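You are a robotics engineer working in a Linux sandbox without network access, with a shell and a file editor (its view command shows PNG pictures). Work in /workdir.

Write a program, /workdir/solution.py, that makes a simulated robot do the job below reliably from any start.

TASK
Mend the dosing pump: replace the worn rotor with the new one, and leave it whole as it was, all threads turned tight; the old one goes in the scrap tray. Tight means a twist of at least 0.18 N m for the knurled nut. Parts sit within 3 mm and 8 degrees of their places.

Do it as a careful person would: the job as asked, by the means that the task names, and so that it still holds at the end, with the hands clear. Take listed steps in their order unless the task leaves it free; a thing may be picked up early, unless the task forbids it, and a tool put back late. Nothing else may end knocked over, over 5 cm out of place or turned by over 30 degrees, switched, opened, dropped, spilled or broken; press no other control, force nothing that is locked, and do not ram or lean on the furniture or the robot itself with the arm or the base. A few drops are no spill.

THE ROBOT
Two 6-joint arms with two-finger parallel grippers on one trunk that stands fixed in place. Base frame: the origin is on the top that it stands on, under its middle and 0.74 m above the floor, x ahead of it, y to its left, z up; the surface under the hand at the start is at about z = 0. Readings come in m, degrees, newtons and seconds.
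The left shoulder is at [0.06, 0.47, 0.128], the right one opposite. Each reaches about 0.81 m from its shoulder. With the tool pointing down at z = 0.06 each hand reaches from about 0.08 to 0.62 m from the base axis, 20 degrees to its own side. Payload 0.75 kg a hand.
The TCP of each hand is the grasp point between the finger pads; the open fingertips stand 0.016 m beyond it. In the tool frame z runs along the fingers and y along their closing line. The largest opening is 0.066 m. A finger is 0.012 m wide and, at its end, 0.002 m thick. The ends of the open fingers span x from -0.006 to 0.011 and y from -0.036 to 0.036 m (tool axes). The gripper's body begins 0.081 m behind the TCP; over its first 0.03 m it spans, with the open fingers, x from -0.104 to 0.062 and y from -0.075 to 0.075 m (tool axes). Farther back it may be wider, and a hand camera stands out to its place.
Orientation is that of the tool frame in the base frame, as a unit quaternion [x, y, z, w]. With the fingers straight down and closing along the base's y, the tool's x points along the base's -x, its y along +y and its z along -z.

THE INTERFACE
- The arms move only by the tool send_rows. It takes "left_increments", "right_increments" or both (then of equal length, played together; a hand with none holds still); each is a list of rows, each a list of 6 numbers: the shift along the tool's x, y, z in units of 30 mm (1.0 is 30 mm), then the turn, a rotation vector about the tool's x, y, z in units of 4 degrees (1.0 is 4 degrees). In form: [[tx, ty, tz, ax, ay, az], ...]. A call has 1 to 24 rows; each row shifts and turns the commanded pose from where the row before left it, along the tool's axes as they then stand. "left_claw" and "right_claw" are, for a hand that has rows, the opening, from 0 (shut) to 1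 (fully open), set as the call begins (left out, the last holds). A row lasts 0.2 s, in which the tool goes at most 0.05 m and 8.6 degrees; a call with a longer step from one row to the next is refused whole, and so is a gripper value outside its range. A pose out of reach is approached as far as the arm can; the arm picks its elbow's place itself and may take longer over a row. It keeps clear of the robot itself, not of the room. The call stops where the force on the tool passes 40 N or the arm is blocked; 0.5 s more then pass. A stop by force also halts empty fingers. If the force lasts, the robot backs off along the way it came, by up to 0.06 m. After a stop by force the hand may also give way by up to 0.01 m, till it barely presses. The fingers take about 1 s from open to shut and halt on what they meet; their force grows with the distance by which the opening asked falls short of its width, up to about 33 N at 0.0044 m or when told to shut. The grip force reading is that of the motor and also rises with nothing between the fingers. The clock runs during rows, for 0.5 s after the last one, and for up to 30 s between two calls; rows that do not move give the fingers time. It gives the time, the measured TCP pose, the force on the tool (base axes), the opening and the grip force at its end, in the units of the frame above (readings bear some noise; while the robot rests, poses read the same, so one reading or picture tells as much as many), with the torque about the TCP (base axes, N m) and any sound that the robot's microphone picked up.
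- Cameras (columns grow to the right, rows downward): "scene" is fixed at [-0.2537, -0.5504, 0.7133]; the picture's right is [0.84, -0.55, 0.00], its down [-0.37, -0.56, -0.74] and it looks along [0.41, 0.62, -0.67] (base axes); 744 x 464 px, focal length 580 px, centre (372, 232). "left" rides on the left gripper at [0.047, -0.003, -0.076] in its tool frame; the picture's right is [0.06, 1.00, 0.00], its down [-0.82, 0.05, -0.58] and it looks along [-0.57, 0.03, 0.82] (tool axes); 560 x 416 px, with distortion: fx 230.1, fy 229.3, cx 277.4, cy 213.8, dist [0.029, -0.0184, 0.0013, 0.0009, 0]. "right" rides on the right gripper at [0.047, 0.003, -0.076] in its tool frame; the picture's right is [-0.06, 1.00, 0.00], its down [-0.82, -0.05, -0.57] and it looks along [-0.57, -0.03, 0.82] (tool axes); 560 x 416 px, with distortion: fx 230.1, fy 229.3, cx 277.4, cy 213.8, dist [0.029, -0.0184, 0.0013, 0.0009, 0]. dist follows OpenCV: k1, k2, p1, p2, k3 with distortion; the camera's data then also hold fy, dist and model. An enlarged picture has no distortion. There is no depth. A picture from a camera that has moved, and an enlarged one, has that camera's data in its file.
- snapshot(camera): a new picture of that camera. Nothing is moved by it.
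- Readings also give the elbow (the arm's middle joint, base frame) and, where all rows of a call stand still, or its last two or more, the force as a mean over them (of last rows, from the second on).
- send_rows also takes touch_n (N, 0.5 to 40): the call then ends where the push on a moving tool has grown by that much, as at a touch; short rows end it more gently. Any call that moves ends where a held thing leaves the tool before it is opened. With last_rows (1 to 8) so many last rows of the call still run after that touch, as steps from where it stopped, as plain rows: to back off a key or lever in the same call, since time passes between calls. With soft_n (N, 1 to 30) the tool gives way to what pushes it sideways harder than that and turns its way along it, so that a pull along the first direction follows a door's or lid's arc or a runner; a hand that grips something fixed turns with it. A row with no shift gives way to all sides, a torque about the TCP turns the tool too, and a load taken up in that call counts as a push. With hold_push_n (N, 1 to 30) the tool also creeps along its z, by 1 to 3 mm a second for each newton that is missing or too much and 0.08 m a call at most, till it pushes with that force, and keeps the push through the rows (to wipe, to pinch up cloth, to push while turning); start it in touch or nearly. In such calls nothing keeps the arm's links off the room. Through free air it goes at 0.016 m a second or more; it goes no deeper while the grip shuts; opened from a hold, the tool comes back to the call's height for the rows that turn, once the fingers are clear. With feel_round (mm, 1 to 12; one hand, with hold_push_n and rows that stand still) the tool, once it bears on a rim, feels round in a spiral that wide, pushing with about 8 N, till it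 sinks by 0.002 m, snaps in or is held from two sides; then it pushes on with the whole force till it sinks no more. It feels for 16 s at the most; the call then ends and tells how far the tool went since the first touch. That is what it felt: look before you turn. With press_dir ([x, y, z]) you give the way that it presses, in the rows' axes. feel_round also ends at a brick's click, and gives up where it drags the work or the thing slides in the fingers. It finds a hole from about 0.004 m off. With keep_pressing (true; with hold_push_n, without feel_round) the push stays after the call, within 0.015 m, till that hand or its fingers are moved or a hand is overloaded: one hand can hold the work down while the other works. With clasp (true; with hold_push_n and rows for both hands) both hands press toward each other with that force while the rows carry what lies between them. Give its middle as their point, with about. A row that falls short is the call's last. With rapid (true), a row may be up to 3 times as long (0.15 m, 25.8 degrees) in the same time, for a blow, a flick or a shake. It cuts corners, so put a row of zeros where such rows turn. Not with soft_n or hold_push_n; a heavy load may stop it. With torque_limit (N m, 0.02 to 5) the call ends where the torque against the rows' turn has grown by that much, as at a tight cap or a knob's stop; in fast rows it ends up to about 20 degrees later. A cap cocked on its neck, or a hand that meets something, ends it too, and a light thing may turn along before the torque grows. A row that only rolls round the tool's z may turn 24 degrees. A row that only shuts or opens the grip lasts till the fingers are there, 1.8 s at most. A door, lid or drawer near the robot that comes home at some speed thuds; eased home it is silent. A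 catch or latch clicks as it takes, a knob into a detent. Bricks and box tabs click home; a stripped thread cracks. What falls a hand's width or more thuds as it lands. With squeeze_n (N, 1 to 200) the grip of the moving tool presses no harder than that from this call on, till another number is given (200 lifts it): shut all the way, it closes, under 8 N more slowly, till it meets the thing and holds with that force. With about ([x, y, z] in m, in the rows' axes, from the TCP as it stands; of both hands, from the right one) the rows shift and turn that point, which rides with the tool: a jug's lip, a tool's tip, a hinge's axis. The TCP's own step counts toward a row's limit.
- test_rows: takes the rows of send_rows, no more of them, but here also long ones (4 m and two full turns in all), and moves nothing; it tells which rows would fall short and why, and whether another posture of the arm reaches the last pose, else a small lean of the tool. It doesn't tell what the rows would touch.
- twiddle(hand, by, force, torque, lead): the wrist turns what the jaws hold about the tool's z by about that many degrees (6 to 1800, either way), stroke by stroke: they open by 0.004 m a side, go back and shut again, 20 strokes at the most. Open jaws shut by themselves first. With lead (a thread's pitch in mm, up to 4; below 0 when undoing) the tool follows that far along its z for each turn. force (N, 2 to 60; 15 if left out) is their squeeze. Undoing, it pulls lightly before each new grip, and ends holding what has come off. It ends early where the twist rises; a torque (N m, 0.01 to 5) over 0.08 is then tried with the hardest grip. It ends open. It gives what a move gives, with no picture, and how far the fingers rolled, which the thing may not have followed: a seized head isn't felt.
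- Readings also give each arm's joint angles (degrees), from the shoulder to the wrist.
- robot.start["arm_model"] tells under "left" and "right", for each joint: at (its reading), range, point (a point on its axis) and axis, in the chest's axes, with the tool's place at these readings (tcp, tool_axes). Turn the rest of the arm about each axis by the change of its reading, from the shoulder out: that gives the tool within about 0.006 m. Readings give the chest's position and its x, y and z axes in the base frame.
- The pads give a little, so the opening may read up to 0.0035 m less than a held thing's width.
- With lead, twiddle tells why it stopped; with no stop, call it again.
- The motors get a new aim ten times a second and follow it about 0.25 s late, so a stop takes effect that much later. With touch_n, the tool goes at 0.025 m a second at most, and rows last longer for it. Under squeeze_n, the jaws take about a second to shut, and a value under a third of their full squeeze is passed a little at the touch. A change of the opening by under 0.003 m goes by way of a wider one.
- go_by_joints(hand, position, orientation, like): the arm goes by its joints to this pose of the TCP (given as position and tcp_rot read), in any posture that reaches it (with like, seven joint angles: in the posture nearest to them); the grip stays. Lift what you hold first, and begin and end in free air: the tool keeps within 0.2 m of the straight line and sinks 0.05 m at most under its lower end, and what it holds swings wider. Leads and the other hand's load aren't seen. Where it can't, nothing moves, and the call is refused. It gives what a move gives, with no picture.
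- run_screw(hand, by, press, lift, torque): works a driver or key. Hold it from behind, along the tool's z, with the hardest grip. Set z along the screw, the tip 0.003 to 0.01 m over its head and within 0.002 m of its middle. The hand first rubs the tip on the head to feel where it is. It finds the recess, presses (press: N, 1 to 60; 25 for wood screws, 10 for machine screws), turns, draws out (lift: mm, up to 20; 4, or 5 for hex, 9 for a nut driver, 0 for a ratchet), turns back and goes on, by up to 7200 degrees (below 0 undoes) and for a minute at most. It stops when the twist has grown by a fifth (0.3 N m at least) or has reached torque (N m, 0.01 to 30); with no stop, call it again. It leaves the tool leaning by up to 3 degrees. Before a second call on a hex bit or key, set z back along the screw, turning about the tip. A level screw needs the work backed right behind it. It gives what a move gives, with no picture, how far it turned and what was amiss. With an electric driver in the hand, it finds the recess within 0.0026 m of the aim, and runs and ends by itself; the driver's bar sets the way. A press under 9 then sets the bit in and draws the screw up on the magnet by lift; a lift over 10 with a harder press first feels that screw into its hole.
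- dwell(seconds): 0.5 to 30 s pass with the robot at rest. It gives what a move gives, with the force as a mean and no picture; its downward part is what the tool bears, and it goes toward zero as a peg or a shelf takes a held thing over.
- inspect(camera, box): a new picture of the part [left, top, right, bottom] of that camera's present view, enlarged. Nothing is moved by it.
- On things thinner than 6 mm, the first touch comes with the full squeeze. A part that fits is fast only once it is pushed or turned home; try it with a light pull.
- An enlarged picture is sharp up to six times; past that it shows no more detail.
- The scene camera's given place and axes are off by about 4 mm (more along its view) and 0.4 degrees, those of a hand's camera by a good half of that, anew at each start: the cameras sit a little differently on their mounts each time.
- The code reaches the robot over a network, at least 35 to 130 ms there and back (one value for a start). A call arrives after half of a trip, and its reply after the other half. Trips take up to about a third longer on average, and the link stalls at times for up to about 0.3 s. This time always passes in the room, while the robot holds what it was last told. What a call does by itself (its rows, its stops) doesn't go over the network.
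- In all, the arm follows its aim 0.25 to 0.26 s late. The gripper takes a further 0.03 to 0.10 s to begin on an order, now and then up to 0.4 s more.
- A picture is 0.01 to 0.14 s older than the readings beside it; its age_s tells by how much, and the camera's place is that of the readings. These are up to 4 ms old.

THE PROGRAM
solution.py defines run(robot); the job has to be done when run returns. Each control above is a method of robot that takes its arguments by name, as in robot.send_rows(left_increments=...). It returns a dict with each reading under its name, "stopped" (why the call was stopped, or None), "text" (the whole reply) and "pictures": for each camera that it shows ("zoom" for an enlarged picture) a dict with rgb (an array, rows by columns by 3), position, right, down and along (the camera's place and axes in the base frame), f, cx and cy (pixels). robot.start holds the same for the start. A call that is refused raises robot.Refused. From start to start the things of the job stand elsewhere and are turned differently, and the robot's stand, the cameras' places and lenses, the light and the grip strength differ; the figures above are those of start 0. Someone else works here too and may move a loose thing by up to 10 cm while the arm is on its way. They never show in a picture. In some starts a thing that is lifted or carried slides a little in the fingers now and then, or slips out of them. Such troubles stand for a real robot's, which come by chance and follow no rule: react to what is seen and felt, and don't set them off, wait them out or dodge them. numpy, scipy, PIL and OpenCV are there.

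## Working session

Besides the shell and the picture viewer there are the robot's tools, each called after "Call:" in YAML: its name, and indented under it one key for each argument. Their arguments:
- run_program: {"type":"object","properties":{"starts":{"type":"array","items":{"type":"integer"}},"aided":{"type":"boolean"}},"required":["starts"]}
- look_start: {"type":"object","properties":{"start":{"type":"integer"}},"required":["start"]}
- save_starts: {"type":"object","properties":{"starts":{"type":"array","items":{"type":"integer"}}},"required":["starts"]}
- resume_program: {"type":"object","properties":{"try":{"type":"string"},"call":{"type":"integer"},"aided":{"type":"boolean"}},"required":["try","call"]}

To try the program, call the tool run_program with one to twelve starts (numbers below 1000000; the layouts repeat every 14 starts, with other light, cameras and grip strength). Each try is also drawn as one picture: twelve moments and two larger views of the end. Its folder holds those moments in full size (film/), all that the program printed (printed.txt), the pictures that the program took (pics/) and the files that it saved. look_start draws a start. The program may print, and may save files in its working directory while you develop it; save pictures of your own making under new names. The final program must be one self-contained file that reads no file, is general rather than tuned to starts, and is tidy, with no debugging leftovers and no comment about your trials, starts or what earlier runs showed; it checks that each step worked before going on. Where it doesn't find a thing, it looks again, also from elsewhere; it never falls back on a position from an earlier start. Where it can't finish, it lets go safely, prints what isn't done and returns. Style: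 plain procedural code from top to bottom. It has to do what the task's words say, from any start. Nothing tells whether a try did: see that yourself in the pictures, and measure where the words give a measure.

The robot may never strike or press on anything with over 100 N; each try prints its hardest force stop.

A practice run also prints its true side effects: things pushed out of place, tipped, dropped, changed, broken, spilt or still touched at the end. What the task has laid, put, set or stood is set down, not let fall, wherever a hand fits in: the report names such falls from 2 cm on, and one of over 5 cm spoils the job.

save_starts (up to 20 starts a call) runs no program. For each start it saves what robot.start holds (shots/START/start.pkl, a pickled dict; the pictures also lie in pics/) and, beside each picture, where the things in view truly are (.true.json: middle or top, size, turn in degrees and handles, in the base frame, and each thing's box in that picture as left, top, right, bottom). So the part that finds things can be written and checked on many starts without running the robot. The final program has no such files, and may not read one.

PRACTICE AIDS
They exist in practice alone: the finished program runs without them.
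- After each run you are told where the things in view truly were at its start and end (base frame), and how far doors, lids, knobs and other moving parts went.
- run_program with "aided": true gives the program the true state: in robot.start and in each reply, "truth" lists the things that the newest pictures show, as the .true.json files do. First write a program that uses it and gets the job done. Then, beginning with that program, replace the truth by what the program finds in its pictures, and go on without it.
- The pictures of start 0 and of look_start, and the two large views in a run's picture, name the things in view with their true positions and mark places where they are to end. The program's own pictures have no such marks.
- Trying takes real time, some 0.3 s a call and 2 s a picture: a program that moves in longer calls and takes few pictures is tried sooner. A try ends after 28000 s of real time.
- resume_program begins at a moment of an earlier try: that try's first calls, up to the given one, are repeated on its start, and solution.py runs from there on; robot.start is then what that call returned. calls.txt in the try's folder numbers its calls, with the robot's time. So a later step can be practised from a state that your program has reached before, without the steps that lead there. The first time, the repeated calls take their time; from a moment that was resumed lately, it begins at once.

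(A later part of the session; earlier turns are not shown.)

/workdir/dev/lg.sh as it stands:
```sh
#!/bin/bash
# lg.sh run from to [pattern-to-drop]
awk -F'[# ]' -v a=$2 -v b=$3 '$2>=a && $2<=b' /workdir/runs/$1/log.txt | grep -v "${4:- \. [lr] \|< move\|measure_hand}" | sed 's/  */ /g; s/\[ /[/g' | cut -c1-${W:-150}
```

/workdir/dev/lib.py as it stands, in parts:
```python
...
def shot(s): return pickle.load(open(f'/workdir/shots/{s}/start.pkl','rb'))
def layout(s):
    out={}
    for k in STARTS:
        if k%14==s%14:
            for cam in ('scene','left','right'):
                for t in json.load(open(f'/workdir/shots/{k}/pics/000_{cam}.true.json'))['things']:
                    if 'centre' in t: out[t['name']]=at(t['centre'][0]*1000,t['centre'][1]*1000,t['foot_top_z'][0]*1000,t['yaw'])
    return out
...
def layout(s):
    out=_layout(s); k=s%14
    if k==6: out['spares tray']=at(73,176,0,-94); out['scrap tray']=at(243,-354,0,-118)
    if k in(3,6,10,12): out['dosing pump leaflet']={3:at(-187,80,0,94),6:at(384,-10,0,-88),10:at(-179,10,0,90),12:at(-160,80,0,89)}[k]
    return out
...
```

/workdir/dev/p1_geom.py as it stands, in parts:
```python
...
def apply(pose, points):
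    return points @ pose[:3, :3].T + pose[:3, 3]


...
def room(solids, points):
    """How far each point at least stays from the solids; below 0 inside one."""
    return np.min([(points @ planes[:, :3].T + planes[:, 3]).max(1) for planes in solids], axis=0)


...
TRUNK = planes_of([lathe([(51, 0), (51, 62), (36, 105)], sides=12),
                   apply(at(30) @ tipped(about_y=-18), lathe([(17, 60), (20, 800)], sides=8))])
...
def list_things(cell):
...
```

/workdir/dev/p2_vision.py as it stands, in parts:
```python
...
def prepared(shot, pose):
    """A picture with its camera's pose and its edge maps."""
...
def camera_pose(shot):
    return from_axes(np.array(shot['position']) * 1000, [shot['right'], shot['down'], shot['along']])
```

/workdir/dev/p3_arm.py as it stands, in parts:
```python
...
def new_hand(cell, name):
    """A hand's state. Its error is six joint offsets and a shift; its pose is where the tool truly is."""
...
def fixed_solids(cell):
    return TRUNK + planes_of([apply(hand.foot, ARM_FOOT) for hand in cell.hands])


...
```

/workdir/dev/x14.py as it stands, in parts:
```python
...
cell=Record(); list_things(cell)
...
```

```bash
cd /workdir; for s in 141 143 144 145 146 147 148 149 150 151 152 153; do echo "== $s"; grep -E "see (spares|dosing pump leaflet|leaflet)|< find" runs/033_start$s/log.txt | awk -F'[# ]' '$2<50' | sed 's/  */ /g' | grep -v "see leaflet" | cut -c1-150 | head -22; done
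```

```text
== 141
#5 4s < find True [371.4 -29.0 0.0 y-89.9 t0.0]
#7 4s < find True [164.5 121.3 0.0 y-85.8 t0.0]
#9 4s see spares tray 0.66/0.54 [250.2 379.2 -2.4 y23.3 t0.2] moved [ 1.8 -1.2 -2.4] [ 0.2 -0. 0.2] off[ 0.2 1.2 -2.9] 0
#18 88s see spares tray 0.62/0.47 [255.3 376.6 -0.8 y23.2 t0.2] moved [ 1.6 -1.1 -0.8] [-0. -0.2 0.1] off[ 5.3 -1.4 -1.3] 0
#20 88s see spares tray 0.68/0.56 [248.6 380.8 0.1 y23.5 t0.8] moved [0.9 0.8 0.1] [ 0.2 -0.7 0.4] off[-1.5 2.7 -0.4] 1
#31 138s see spares tray 0.33/0.27 [244.7 373.1 -0.5 y26.1 t0.1] moved [ -3.8 -12.1 -0.5] [ 0.1 0. -12.4] off[-5.3 -4.9 -1. ] 3
#33 138s see spares tray 0.67/0.54 [248.4 380.9 0.3 y23.5 t0.7] moved [0.8 1.1 0.3] [ 0.3 -0.7 0.3] off[-1.7 2.9 -0.2] 0
#33 138s < find False None
#36 138s < find True [149.4 -176.5 0.0 y-14.3 t0.0]
#41 138s < find True [60.5 106.6 0.0 y96.8 t0.0]
== 143
#5 9s < find True [-190.3 78.8 0.0 y94.7 t0.0]
#8 9s < find True [163.3 22.1 0.0 y75.6 t0.0]
#10 9s see spares tray 0.65/0.93 [89.0 -264.5 0.8 y13.7 t0.4] moved [-0.2 -1.7 0.8] [0.1 0.4 0.3] off[1. 1.5 0.3] -0
#18 90s see spares tray 0.79/0.51 [84.8 -266.1 -0.7 y13.6 t0.4] moved [ 1.8 1.6 -0.7] [ 0.3 0.3 -1.8] off[-3.2 -0.2 -1.2] -0
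#19 90s see spares tray 0.77/0.50 [84.6 -265.8 -0.5 y103.6 t0.4] moved [-8.4 -0.8 -0.5] [ 0.3 -0.3 11.1] off[-3.4 0.2 -1. ] -0
#21 90s see spares tray 0.65/0.93 [89.0 -264.6 0.7 y13.7 t0.4] moved [-0.2 -1.7 0.7] [0.1 0.4 0.3] off[1. 1.4 0.2] -0
#31 137s see spares tray 0.99/0.77 [85.9 -262.7 -2.5 y13.7 t0.3] moved [-0.1 0.3 -2.5] [ 0.2 0.1 -1.7] off[-2.1 3.3 -3. ] -0
#33 137s see spares tray 0.60/0.76 [87.9 -265.2 -2.4 y13.6 t1.0] moved [-4. -1.4 -2.4] [ 0.9 0.5 -1.8] off[-0. 0.7 -2.9] -0
#33 137s < find False None
#36 137s < find True [83.5 266.4 0.0 y100.3 t0.0]
#38 137s < find True [141.0 -222.3 0.0 y76.8 t0.0]
== 144
#5 8s < find True [410.4 -63.5 0.0 y-96.3 t0.0]
#8 8s < find True [166.5 -6.2 0.0 y-90.7 t0.0]
#10 8s see spares tray 0.73/0.51 [158.2 248.9 -1.8 y84.0 t0.4] moved [ 2. -0.1 -1.8] [0.4 0. 1.1] off[ 2.2 1.9 -2.3] -0
#11 8s see spares tray 0.72/0.51 [158.2 248.9 -1.7 y-6.0 t0.4] moved [ 2.9 2.2 -1.7] [-0. 0.4 -2.2] off[ 2.2 1.9 -2.2] -0
#11 8s < find True [158.2 248.9 0.0 y84.0 t0.0]
#14 8s < find True [154.8 -220.4 0.0 y91.6 t0.0]
#16 8s < find True [184.6 172.7 4.0 y-86.6 t0.0]
== 145
#5 8s < find True [393.6 -88.0 0.0 y-78.0 t0.0]
#10 8s < find True [154.2 -0.4 0.0 y-71.5 t0.0]
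#12 8s see spares tray 0.78/0.66 [79.0 256.6 -1.1 y86.8 t0.2] moved [-1. 7.1 -1.1] [ 0. 0.2 -1.9] off[-2. -0.3 -1.6] -0
#13 8s see spares tray 0.79/0.65 [80.3 256.3 0.9 y-3.7 t0.5] moved [-0.5 4. 0.9] [ 0.5 -0.1 -3.7] off[-0.7 -0.8 0.4] -1
#13 8s < find True [80.3 256.3 0.0 y-3.7 t0.0]
#26 95s < find True [134.1 -261.5 0.0 y100.6 t0.0]
#30 95s < find True [147.5 227.7 4.0 y-154.7 t0.0]
== 146
#6 5s < find True [387.4 -13.7 0.0 y-88.6 t0.0]
#11 5s < find True [117.1 -115.8 0.0 y-92.2 t0.0]
#13 5s see spares tray 0.94/1.00 [73.7 179.5 -0.1 y-4.4 t0.5] moved [ 0.7 1.7 -0.1] [-0.3 0.4 -0.6] 
#14 5s see spares tray 0.67/1.00 [71.3 178.3 2.3 y85.7 t0.3] moved [0.3 1.5 2.3] [-0.2 0.2 -1. ] 
#14 5s < find True [73.7 179.5 0.0 y-4.4 t0.0]
#16 5s < find True [241.6 -356.7 0.0 y61.9 t0.0]
#19 5s < find True [139.9 131.2 4.0 y121.7 t0.0]
== 147
#5 9s < find True [406.3 -21.9 0.0 y-83.2 t0.0]
#7 9s < find True [150.3 31.2 0.0 y-80.0 t0.0]
#9 9s see spares tray 0.70/0.57 [147.4 257.9 0.9 y7.0 t0.1] moved [0.3 0.4 0.9] [ 0.1 -0.1 3.2] off[-0.6 1.9 0.4] 0
#10 9s see spares tray 0.69/0.56 [147.3 258.0 1.1 y97.0 t0.1] moved [-2.2 -0.1 1.1] [-0.1 -0. 4.5] off[-0.7 2. 0.6] 0
#10 9s < find True [147.4 257.9 0.0 y7.0 t0.0]
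#13 9s < find True [178.7 -249.5 0.0 y-6.4 t0.0]
#23 105s < find True [180.7 309.7 4.0 y16.2 t0.0]
== 148
#5 8s < find True [415.9 56.8 0.0 y-92.8 t0.0]
#8 8s < find True [165.2 -16.8 0.0 y-114.1 t0.0]
#10 8s see spares tray 0.68/0.78 [141.9 251.3 2.7 y21.5 t0.1] moved [0.9 1.6 2.7] [ 0.1 0.1 -5.4] off[-2.1 -1.7 2.2] 1
#10 8s < find True [141.9 251.3 0.0 y21.5 t0.0]
#13 8s < find True [74.3 -227.5 0.0 y98.3 t0.0]
#17 8s < find True [174.5 335.4 4.0 y111.3 t0.0]
== 149
#5 8s < find True [400.5 37.9 0.0 y-87.5 t0.0]
#10 8s < find True [135.1 6.1 0.0 y-97.5 t0.0]
#12 8s see spares tray 0.67/0.41 [96.3 276.8 -3.7 y21.7 t0.6] moved [ 1.2 -2.7 -3.7] [ 0.1 0.5 -1.4] off[ 1.3 -2.2 -4.2] -0
#12 8s < find True [96.3 276.8 0.0 y21.7 t0.0]
#15 8s < find True [172.8 -233.5 0.0 y-0.2 t0.0]
#17 8s < find True [67.8 207.9 4.0 y-85.9 t0.0]
== 150
#5 8s < find True [-182.3 11.6 0.0 y90.1 t0.0]
#7 8s < find True [156.0 34.5 0.0 y78.2 t0.0]
#9 8s see spares tray 0.79/0.95 [102.7 -258.1 2.0 y20.5 t0.4] moved [ 0.4 -0.7 2. ] [-0.3 0.2 -0.7] off[-0.3 -0. 1.5] -1
#18 89s see spares tray 0.79/0.63 [103.7 -260.3 0.5 y20.7 t0.2] moved [-1. 0.2 0.5] [-0.2 0. -0.5] off[ 0.7 -2.3 -0. ] -0
#20 89s see spares tray 0.79/0.95 [102.7 -258.1 2.1 y20.5 t0.4] moved [ 0.4 -0.7 2.1] [-0.3 0.2 -0.7] off[-0.3 -0. 1.6] -1
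#30 134s see spares tray 0.99/0.84 [98.4 -259.2 -1.7 y20.6 t0.2] moved [-0.5 1.3 -1.7] [ 0.2 0. -0.6] off[-4.6 -1.2 -2.2] -0
#32 134s see spares tray 0.66/0.82 [100.9 -259.2 -4.1 y20.5 t0.5] moved [-1.6 -1.2 -4.1] [ 0.5 -0. 1.2] off[-2.1 -1.3 -4.6] -1
#32 134s < find False None
#35 134s < find True [68.7 274.2 0.0 y7.0 t0.0]
#45 165s < find True [36.3 -275.7 0.0 y-35.6 t0.0]
== 151
#5 9s < find True [393.7 -65.4 0.0 y-93.2 t0.0]
#7 9s < find True [154.1 17.4 0.0 y-60.1 t0.0]
#9 9s see spares tray 0.97/0.65 [118.8 277.4 -2.1 y-0.6 t0.1] moved [ 0.8 1.3 -2.1] [-0. -0.1 -0.6] off[-0.2 -0.6 -2.6] 0
#10 9s see spares tray 0.96/0.65 [118.8 277.4 -2.2 y89.4 t0.1] moved [ 1.2 -0.9 -2.2] [-0.1 0. -1.2] off[-0.2 -0.6 -2.7] 0
#19 88s see spares tray 0.99/0.83 [119.0 275.7 -0.9 y89.2 t0.1] moved [-0.4 1.7 -0.9] [-0.1 -0.1 0.5] off[-0.1 -2.3 -1.4] 0
#20 88s see spares tray 0.98/0.83 [119.0 275.6 -0.8 y-0.8 t0.1] moved [-1.6 -0.5 -0.8] [ 0.1 -0.1 1.1] off[-0. -2.4 -1.3] 0
#22 88s see spares tray 0.97/0.36 [118.6 278.1 -0.1 y-0.6 t0.2] moved [-2. 1.9 -0.1] [ 0. -0.2 1.4] off[-0.4 0.1 -0.6] 0
#23 88s see spares tray 0.99/0.35 [118.6 278.1 -0.1 y89.4 t0.2] moved [-4. 7. -0.1] [-0.2 -0. 4.6] off[-0.4 0.1 -0.6] 0
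#33 134s see spares tray 0.73/0.67 [119.3 283.5 -5.2 y-0.4 t0.4] moved [-1.4 4.7 -5.2] [0.2 0.3 1.5] off[ 0.3 5.5 -5.7] 1
#34 134s see spares tray 0.76/0.67 [119.7 284.0 -5.7 y89.3 t0.8] moved [10.5 1.2 -5.7] [ 0.5 -0.6 0.6] off[ 0.7 5.9 -6.2] 0
#36 134s see spares tray 0.97/0.65 [118.8 277.4 -2.1 y-0.6 t0.1] moved [ 0.8 1.3 -2.1] [-0. -0.1 -0.6] off[-0.2 -0.6 -2.6] 0
#37 134s see spares tray 0.96/0.65 [118.8 277.4 -2.2 y89.4 t0.1] moved [ 1.2 -0.9 -2.2] [-0.1 0. -1.2] off[-0.2 -0.6 -2.7] 0
#37 134s < find False None
#39 134s < find True [140.9 -214.6 0.0 y65.4 t0.0]
#42 134s < find True [191.7 244.6 0.0 y47.3 t0.0]
== 152
#5 10s < find True [-162.3 80.5 0.0 y88.4 t0.0]
#7 10s < find True [118.5 40.2 0.0 y90.7 t0.0]
#9 10s see spares tray 0.78/1.00 [131.5 -248.9 -0.3 y70.7 t0.9] moved [ 0.7 -0. -0.3] [-0.9 -0.2 -0.6] 
#9 10s < find True [131.5 -248.9 0.0 y70.7 t0.0]
#12 10s < find True [120.7 228.6 0.0 y-0.2 t0.0]
#14 10s < find True [121.9 -251.1 4.0 y136.7 t0.0]
== 153
#5 8s < find True [381.2 -97.6 0.0 y-90.7 t0.0]
#7 8s < find True [131.3 14.0 0.0 y-85.9 t0.0]
#9 8s see spares tray 0.67/0.47 [150.0 276.8 0.4 y5.1 t0.0] moved [3.1 3.1 0.4] [0. 0. 1.2] off[ 2. -0.2 -0.1] -1
#10 8s see spares tray 0.55/0.47 [149.6 276.8 0.1 y95.5 t0.1] moved [ 3.2 -2.7 0.1] [-0.1 0. 3. ] off[ 1.6 -0.2 -0.4] -1
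#10 8s < find True [150.0 276.8 0.0 y5.1 t0.0]
#13 8s < find True [162.2 -272.1 0.0 y87.0 t0.0]
#16 8s < find True [85.6 213.7 4.0 y2.8 t0.0]
```

```bash
cd /workdir; for s in 145 147 150; do echo "== $s"; grep -E "see (scrap|new rotor)|< find|has_tint" runs/033_start$s/log.txt | awk -F'[# ]' '$2<50 && $2>12' | sed 's/  */ /g' | cut -c1-150 | tail -14; done; grep -c "has_tint True" runs/033_start151/log.txt; sed -n '/see spares/,+2p' runs/033_start151/log.txt | head -8 | cut -c1-150
cd dev; cat > x21.py <<'E'
exec(open('lib.py').read())
for n in range(14):
    s=shot(n); cell=Record(robot=Record(start=s),taken=[]); cell.scene=prepared(s['pictures']['scene'],camera_pose(s['pictures']['scene']))
    cell.hands=[new_hand(cell,k) for k in('left','right')]; list_things(cell); L=layout(n)
    out=[]
    for t in (cell.spares,cell.scrap,cell.new,cell.pump,cell.leaflet):
        nm={'pump':'dosing pump','leaflet':'dosing pump leaflet'}.get(t.name,t.name)
        if nm in L:
            c=apply(L[nm],t.shape.corners)
            out.append(f"{t.name}: feet {room(fixed_solids(cell)[2:],c).min():.0f} trunk {room(TRUNK,c).min():.0f}")
    print(n,' | '.join(out))
print(cell.hands[0].foot[:2,3])
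E
python3 x21.py
```

```text
== 145
#15 8s see scrap tray 0.80/0.24 [126.1 -260.1 0.0 y10.6 t0.0] moved [-2.7 -2.4 0. ] [-0. -0. 5.2] off[-0.9 -3.1 -0.5] -0
#16 8s see scrap tray 0.71/0.24 [128.6 -259.4 -0.1 y100.4 t0.0] moved [-7.2 2.7 -0.1] [-0. -0. 9.4] off[ 1.6 -2.4 -0.6] -1
#25 95s see scrap tray 0.77/0.74 [133.7 -259.5 -1.0 y10.6 t0.3] moved [ 2.1 -2.4 -1. ] [ 0.1 -0.3 -0.1] off[ 6.6 -2.5 -1.5] -0
#26 95s see scrap tray 0.95/0.74 [134.1 -261.5 -1.6 y100.6 t0.7] moved [-14.8 -10.6 -1.6] [-0.2 -0.7 9.6] off[ 7. -4.7 -2.1] -0
#26 95s < has_tint True
#26 95s < has_tint True
#26 95s < find True [134.1 -261.5 0.0 y100.6 t0.0]
#28 95s see new rotor 0.69/1.00 [147.5 227.7 2.0 y-155.8 t0.0] moved [ 4.2 12.1 -0. ] [ -0.1 -0. 177.7] off[ 0.5 1.7 -2.4] -1
#29 95s see new rotor 0.68/1.00 [147.5 227.7 1.9 y-153.1 t0.1] moved [-3.1 7.8 -0.1] [ 0.1 -0. 145. ] off[ 0.5 1.7 -2.4] 2
#30 95s see new rotor 0.69/1.00 [147.5 227.7 2.0 y-154.7 t0.0] moved [ 5.8 -12.5 0. ] [-0. -0. 72.6] off[ 0.5 1.7 -2.3] 0
#30 95s < has_tint True
#30 95s < has_tint True
#30 95s < has_tint True
#30 95s < find True [147.5 227.7 4.0 y-154.7 t0.0]
== 147
#13 9s see scrap tray 0.83/1.00 [178.7 -249.5 2.1 y-6.4 t0.4] moved [2.3 0.2 2.1] [ 0.2 -0.3 -1.1] off[-1.4 1.5 1.6] 1
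#13 9s < has_tint True
#13 9s < has_tint True
#13 9s < find True [178.7 -249.5 0.0 y-6.4 t0.0]
#15 9s see new rotor 0.28/0.27 [189.5 322.1 2.0 y-173.6 t0.0] moved [ -4.7 -10.3 -0. ] [-0. -0. 97.9] off[11.5 14.1 -2.4] -10
#23 105s see new rotor 0.68/1.00 [180.7 309.7 1.1 y16.2 t0.3] moved [-0.7 5.1 -0.9] [ 0.3 -0. 7.4] off[ 2.8 1.7 -3.2] 0
#23 105s < has_tint True
#23 105s < find True [180.7 309.7 4.0 y16.2 t0.0]
== 150
#32 134s < has_tint True
#32 134s < find False None
#34 134s see scrap tray 0.86/1.00 [68.7 274.2 0.6 y7.0 t0.7] moved [1.2 0.6 0.6] [ 0.2 -0.6 -1. ] off[4.5 0.2 0.1] 0
#35 134s see scrap tray 0.85/1.00 [66.6 273.8 1.2 y97.1 t0.2] moved [0.4 3.6 1.2] [ 0.1 -0.1 6. ] off[ 2.7 -0.2 0.7] 0
#35 134s < has_tint True
#35 134s < has_tint True
#35 134s < find True [68.7 274.2 0.0 y7.0 t0.0]
#43 165s see new rotor 0.63/1.00 [36.3 -275.7 1.5 y-35.6 t0.3] moved [-0.6 5.7 -0.5] [ -0.1 -0.3 165.2] off[-1.6 -1.6 -2.9] -1
#44 165s see new rotor 0.62/1.00 [36.2 -275.8 1.2 y145.7 t0.2] moved [ 0.1 12.5 -0.8] [ 0.2 0.2 66.1] off[-1.8 -1.7 -3.1] 1
#45 165s see new rotor 0.61/1.00 [36.2 -275.8 1.2 y145.4 t0.2] moved [ 1.4 -11.5 -0.8] [ 0.1 0.3 118.8] off[-1.8 -1.7 -3.1] 0
#45 165s < has_tint True
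#45 165s < has_tint True
#45 165s < has_tint True
#45 165s < find True [36.3 -275.7 0.0 y-35.6 t0.0]
13
#9 9s   see spares tray 0.97/0.65 [118.8 277.4 -2.1 y-0.6 t0.1] moved [ 0.8  1.3 -2.1] [-0.  -0.1 -0.6] off[-0.2 -0.6 -2.6] 0
#10 9s   see spares tray 0.96/0.65 [118.8 277.4 -2.2 y89.4 t0.1] moved [ 1.2 -0.9 -2.2] [-0.1  0.  -1.2] off[-0.2 -0.6 -2.7] 0
#10 9s   < has_tint True
#19 88s   see spares tray 0.99/0.83 [119.0 275.7 -0.9 y89.2 t0.1] moved [-0.4  1.7 -0.9] [-0.1 -0.1  0.5] off[-0.1 -2.3 -1.4] 0
#20 88s   see spares tray 0.98/0.83 [119.0 275.6 -0.8 y-0.8 t0.1] moved [-1.6 -0.5 -0.8] [ 0.1 -0.1  1.1] off[-0.  -2.4 -1.3] 0
#20 88s   < has_tint True
#22 88s   see spares tray 0.97/0.36 [118.6 278.1 -0.1 y-0.6 t0.2] moved [-2.   1.9 -0.1] [ 0.  -0.2  1.4] off[-0.4  0.1 -0.6] 0
#23 88s   see spares tray 0.99/0.35 [118.6 278.1 -0.1 y89.4 t0.2] moved [-4.   7.  -0.1] [-0.2 -0.   4.6] off[-0.4  0.1 -0.6] 0
0 spares tray: feet -13 trunk 150 | scrap tray: feet 48 trunk 108 | new rotor: feet 181 trunk 201 | pump: feet 268 trunk 28 | leaflet: feet 160 trunk 257
1 spares tray: feet -13 trunk 267 | scrap tray: feet 125 trunk 79 | new rotor: feet 227 trunk 52 | pump: feet 160 trunk 62 | leaflet: feet 209 trunk 261
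2 spares tray: feet -13 trunk 133 | scrap tray: feet 94 trunk 121 | new rotor: feet 88 trunk 234 | pump: feet 275 trunk 48 | leaflet: feet 218 trunk 287
3 spares tray: feet -13 trunk 141 | scrap tray: feet 29 trunk 131 | new rotor: feet 132 trunk 193 | pump: feet 250 trunk 43 | leaflet: feet 134 trunk 91
4 spares tray: feet 7 trunk 117 | scrap tray: feet 67 trunk 116 | new rotor: feet 191 trunk 181 | pump: feet 273 trunk 58 | leaflet: feet 204 trunk 312
5 spares tray: feet 16 trunk 111 | scrap tray: feet 19 trunk 153 | new rotor: feet 143 trunk 194 | pump: feet 269 trunk 40 | leaflet: feet 203 trunk 216
6 spares tray: feet 94 trunk 37 | scrap tray: feet 14 trunk 281 | new rotor: feet 221 trunk 130 | pump: feet 156 trunk 17 | leaflet: feet 234 trunk 280
7 spares tray: feet 19 trunk 108 | scrap tray: feet 53 trunk 153 | new rotor: feet 78 trunk 280 | pump: feet 250 trunk 44 | leaflet: feet 249 trunk 274
8 spares tray: feet 52 trunk 102 | scrap tray: feet 59 trunk 107 | new rotor: feet 51 trunk 299 | pump: feet 264 trunk 52 | leaflet: feet 227 trunk 280
9 spares tray: feet -3 trunk 108 | scrap tray: feet 58 trunk 141 | new rotor: feet 127 trunk 148 | pump: feet 258 trunk 24 | leaflet: feet 213 trunk 295
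10 spares tray: feet -13 trunk 145 | scrap tray: feet 19 trunk 137 | new rotor: feet 71 trunk 207 | pump: feet 235 trunk 39 | leaflet: feet 172 trunk 165
11 spares tray: feet -11 trunk 131 | scrap tray: feet 84 trunk 110 | new rotor: feet 137 trunk 237 | pump: feet 256 trunk 36 | leaflet: feet 196 trunk 286
12 spares tray: feet 50 trunk 87 | scrap tray: feet 54 trunk 115 | new rotor: feet 107 trunk 205 | pump: feet 229 trunk 27 | leaflet: feet 107 trunk 95
13 spares tray: feet -3 trunk 130 | scrap tray: feet 26 trunk 161 | new rotor: feet 136 trunk 169 | pump: feet 256 trunk 25 | leaflet: feet 164 trunk 252
[ 59.8 470.1]
```

```bash
cd /workdir; W=190 dev/lg.sh 033_start153 236 290 'XXX' | grep -v "< move\|measure_hand\|see pump" | cut -c1-190 | head -80
```

```text
#236 684s . l 5 {'squeeze_n': 200, 'left_claw': 0.45} pos [285.7 472.6 305.1] q [1.1 -24.7 0. 99.4 -2. 103.1 -3.8] F [-1.9 -0.1 -0.3] Mz -0.01 o 29.3 
#236 684s > travel left [85.6 213.7 93.0 y-177.2 t0.0]
#236 684s > travel right [279.9 -470.1 300.0 y-0.0 t0.0]
#237 688s . r 16 pos [280.6 -466.8 296.5] q [1.1 -22.9 0. 99.7 -0.3 106. 0.8] F [-6.7 0.7 -8.8] Mz 0.06 o 25.9 
#238 689s . r 1 pos [278.1 -469.4 301.1] q [0.5 -23.9 0. 99.5 -0.4 106. 0.7] F [0. 1.5 -4.5] Mz -0.02 o 25.9 
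#239 695s . l 24 pos [143.7 282.7 148.6] q [68.4 -28.1 0. 132.1 -2.6 75.3 -65.1] F [1. -0.3 4.9] Mz 0.04 o 29.3 
#240 697s . l 9 pos [87.4 213.3 88.2] q [85.5 -12.4 0. 131.5 -2.4 60.2 -96.3] F [0.8 7.9 -0.8] Mz -0.01 o 29.3 
#241 698s . l 1 pos [85.4 209.4 95. ] q [85.9 -13.4 0. 130.9 -2.3 60.4 -96. ] F [0.8 -1.2 -6.7] Mz -0.09 o 29.3 
#243 698s see new rotor 0.69/1.00 [81.8 210.9 3.3 y-176.5 t0.1] moved [4. 2.6 -0.7] [0. -0.1 0.6] off[-2.2 -4.1 -1.1] 0
#244 702s . l 6 pos [80.8 205.7 59.5] q [86.7 -8.2 0. 133.7 -2. 53.1 -94.7] F [0.8 -1.4 4.6] Mz -0.12 o 29.3 
#245 703s . l 1 pos [81.2 207.3 60.6] q [86.7 -8.8 0. 134.1 -2.1 53.1 -94.1] F [0.6 -9.1 -1.7] Mz 0.02 o 29.3 
#245 703s < settle miss [-0.7 0.1 -1.2 -0.1 -0. -0.3]
#246 703s see new rotor 0.65/1.00 [81.6 210.7 4.1 y-176.1 t0.1] moved [0.1 0.2 0.9] [0.1 0. 0.4] off[-2.4 -4.2 -0.2] 1
#247 706s . l 4 pos [80.7 207.7 35.9] q [86.7 -5.1 0. 136. -2.2 48. -93.7] F [-0.6 -0.9 5.8] Mz 0.08 o 29.3 
#248 707s . l 1 pos [81.7 208.1 39.4] q [86.4 -6. 0. 136.2 -2.1 48.1 -94.4] F [0.5 -9.1 -2.3] Mz -0.07 o 29.3 
#249 707s . l 1 pos [80.7 207.9 34.9] q [86.7 -5. 0. 136.2 -2.3 47.7 -93.9] F [1.4 7.3 1.6] Mz 0.02 o 29.3 
#250 708s . l 1 pos [81. 205.7 39.9] q [86.7 -5.8 0. 135.8 -2.3 48.1 -94. ] F [-0.5 -1.2 -7.2] Mz -0.01 o 29.3 
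#251 709s . l 1 pos [81.6 207. 35.6] q [86.4 -4.8 0. 135.8 -2. 48.1 -94.6] F [-0.5 1.3 4. ] Mz -0.05 o 29.3 
#251 709s < settle miss [0.2 0.2 2.5 0.6 -0.1 0.2]
#252 709s see new rotor 0.64/1.00 [80.9 210.6 3.4 y-176.2 t0.2] moved [0.8 0.1 -0.7] [-0.2 0.1 -0.1] off[-3.1 -4.4 -1. ] 1
#252 709s < settle miss [1. 0.1 1.8 0.6 -0.1 0.1]
#253 712s . l 5 {'squeeze_n': 200, 'left_claw': 0.0} pos [82.2 206.9 35. ] q [86.2 -4.7 0. 135.8 -1.9 48.1 -94.9] F [0.4 1.7 3.6] Mz 0.10 o 15.1 
#253 712s TROUBLE the fingers did not get hold of the new rotor @ mount bring take
#254 712s TRUTH [('dosing pump', [0.13, 0.017, 0.05], -85.0, 0), ('new rotor', [0.084, 0.214, 0.02], -177.0, 0), ('pump cover', [0.176, 0.279, 0.014], -86.0, 0), ('knurled nut', [0.249, 0.14
#254 712s > get_clear
#255 714s . l 5 {'squeeze_n': 200, 'left_claw': 0.55} pos [82.9 206.1 35.1] q [86. -4.6 0. 135.7 -1.7 47.9 -95.3] F [-1.1 4.9 -0.9] Mz -0.10 o 36.1 
#256 718s . l 16 pos [83.7 207.6 125. ] q [86.1 -15.2 0. 126.4 -1.8 67.4 -95.1] F [0.2 -1.8 -6. ] Mz -0.10 o 36.1 
#256 718s > find_again new rotor
#256 718s > find new rotor [80.9 210.6] 140
#256 718s > calibrate left
#256 718s > travel left [80.9 238.6 200.0 y-0.0 t0.0]
#257 724s . l 24 pos [82.9 228. 182.1] q [86.1 -22.7 0. 121.6 -1.9 79. 33.3] F [0.3 -0.9 -5.9] Mz 0.02 o 36.1 
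#258 726s . l 9 pos [83.4 236.5 202.8] q [86.2 -24.8 0. 119.2 -2.1 83.6 81.2] F [0. -1.2 -6.6] Mz -0.04 o 36.1 
#260 726s see new rotor 0.66/0.95 [80.4 209.0 1.7 y3.7 t0.1] moved [0.2 -1. -0.3] [0.1 -0. 3.7] off[-3.6 -5. -2.6] 1
#260 726s see new rotor 0.34/0.92 [53.8 208.6 9.8 y-76.6 t89.1] moved [-26.5 -0.3 17. ] [0.6 95.3 -0.9] off[-14.7 -3.9 -10.4] -80
#260 726s see new rotor 0.46/1.00 [79.0 210.4 33.2 y2.0 t0.3] moved [-1.2 -0.4 0.1] [-0. 0.5 178. ] off[-5. -3.7 -2.5] -1
#260 726s < has_tint True
#260 726s < find True [80.4 209.0 4.0 y3.7 t0.0]
#260 726s > mount new rotor 80
#260 726s > bring new rotor ([131.1 14.2 66.0 y-85.2 t0.0])
#260 726s > take new rotor None
#260 726s > calibrate left
#261 736s . l 5 {'squeeze_n': 200, 'left_claw': 0.45} pos [83.6 236. 204.6] q [86.1 -24.8 0. 118.9 -2.1 83.7 81.5] F [0.7 -7. 3.8] Mz -0.02 o 29.8 
#261 736s > travel left [80.4 209.0 93.0 y-176.3 t0.0]
#262 743s . l 24 pos [82.5 213.8 121.7] q [86.5 -16. 0. 127.8 -2.1 67. -46.2] F [-0.4 -1.2 4.6] Mz 0.03 o 29.8 
#263 745s . l 9 pos [81. 205.5 91.4] q [86.9 -11.6 0. 130.1 -2.3 60.5 -93.7] F [0.9 -1.4 5.4] Mz 0.06 o 29.8 
#265 745s see new rotor 0.64/1.00 [81.1 210.1 3.5 y-176.7 t0.2] moved [-0.7 -1. -0.5] [-0.1 -0.1 -0.4] off[-2.9 -3.9 -0.9] 0
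#266 749s . l 6 pos [80.3 207.6 58. ] q [87. -8.1 0. 134. -2.3 53.1 -94.7] F [0.1 -0.2 5.5] Mz -0.06 o 29.8 
#267 750s . l 1 pos [80.4 206.5 61.5] q [86.9 -8.9 0. 134.1 -2.2 52.9 -94.6] F [0.9 -9.3 -1.6] Mz 0.00 o 29.8 
#267 750s < settle miss [-0.7 0. -1.8 -0.4 0.1 0.4]
#268 750s see new rotor 0.67/1.00 [81.1 210.9 3.4 y-176.4 t0.2] moved [-0.1 -0.8 -0.1] [-0.2 0.1 0.3] off[-2.9 -3.2 -1. ] 1
#269 752s . l 4 pos [80.5 207.7 35.9] q [86.7 -5.2 0. 136.2 -2.2 47.7 -94.1] F [-0.3 -1. 4.5] Mz 0.00 o 29.8 
#269 752s < settle miss [-0.3 -0.4 1.6 0.1 0.1 -0.2]
#270 752s see new rotor 0.56/1.00 [81.0 210.6 3.1 y-176.4 t0.2] moved [0.2 0.3 -0.3] [-0.2 0. 0. ] off[-3. -3.5 -1.2] 1
#270 752s < settle miss [-0.1 -0.7 1.3 0.1 0.1 -0.2]
#271 756s . l 5 {'squeeze_n': 200, 'left_claw': 0.0} pos [81.1 207.8 35.2] q [86.5 -5.1 0. 136.2 -2. 47.6 -93.9] F [0.1 -2.9 0.4] Mz 0.04 o 15.1 
#271 756s TROUBLE the fingers did not get hold of the new rotor @ mount bring take
#272 756s TRUTH [('dosing pump', [0.13, 0.017, 0.05], -85.0, 0), ('new rotor', [0.084, 0.215, 0.02], -176.0, 2), ('pump cover', [0.176, 0.279, 0.014], -86.0, 0), ('knurled nut', [0.154, -0.1
#272 756s > get_clear
#273 757s . l 5 {'squeeze_n': 200, 'left_claw': 0.55} pos [81.2 207.7 35.2] q [86.5 -5.1 0. 136.3 -2. 47.6 -93.7] F [-0.5 -2.5 -0.3] Mz 0.01 o 36.0 
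#274 761s . l 16 pos [84.1 207.6 126.8] q [86.2 -15.6 0. 126.4 -2.1 67.3 -93.8] F [0.5 -2.1 -6.4] Mz 0.04 o 36.0 
#274 761s > find_again new rotor
#274 761s > find new rotor [81. 210.6] 140
#274 761s > calibrate left
#274 761s > travel left [81.0 238.6 200.0 y-0.0 t0.0]
#275 767s . l 24 pos [83.2 230.1 181.7] q [86.2 -23. 0. 121.9 -2. 79.2 37.7] F [0.7 -1.3 -4.5] Mz -0.01 o 36.0 
#276 770s . l 8 pos [83.8 236.4 203.5] q [85.8 -24.8 0. 119. -1.9 83.7 81.4] F [0.3 -0.9 -5. ] Mz -0.03 o 36.0 
#278 770s see new rotor 0.68/0.95 [80.1 210.2 1.6 y4.6 t0.1] moved [0.9 -1.2 -0.4] [0.1 -0. -4.2] off[-3.9 -3.8 -2.7] 1
#278 770s see new rotor 0.37/0.95 [78.9 218.2 10.5 y-44.3 t89.5] moved [1. 0.4 8.8] [-0.5 -5.6 -0.6] off[-4.2 -11.5 -9.4] -48
#278 770s see new rotor 0.47/1.00 [78.8 211.5 33.3 y3.1 t0.3] moved [-0.1 -0.3 -0. ] [-0. -0.5 -174.3] off[-5.2 -2.6 -2.3] -1
#278 770s < has_tint True
#278 770s < find True [80.1 210.2 4.0 y4.6 t0.0]
#278 770s > mount new rotor 80
#278 770s > bring new rotor ([131.1 14.2 66.0 y-85.2 t0.0])
#278 770s > take new rotor None
#278 770s > calibrate left
#279 779s . l 5 {'squeeze_n': 200, 'left_claw': 0.45} pos [84. 235.4 205.5] q [85.8 -24.8 0. 118.8 -1.9 83.7 81.6] F [1. -7. 2.6] Mz 0.05 o 29.9 
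#279 779s > travel left [80.1 210.2 93.0 y-175.4 t0.0]
#280 785s . l 24 pos [82. 213.6 121. ] q [86.4 -16. 0. 128. -1.9 66.7 -49.8] F [0. -0.4 4.3] Mz 0.01 o 29.9 
#281 788s . l 8 pos [80.5 207.1 91.3] q [86.9 -11.9 0. 130.4 -2.1 60.5 -93.3] F [-0.1 -2.2 4.6] Mz 0.01 o 29.9 
```

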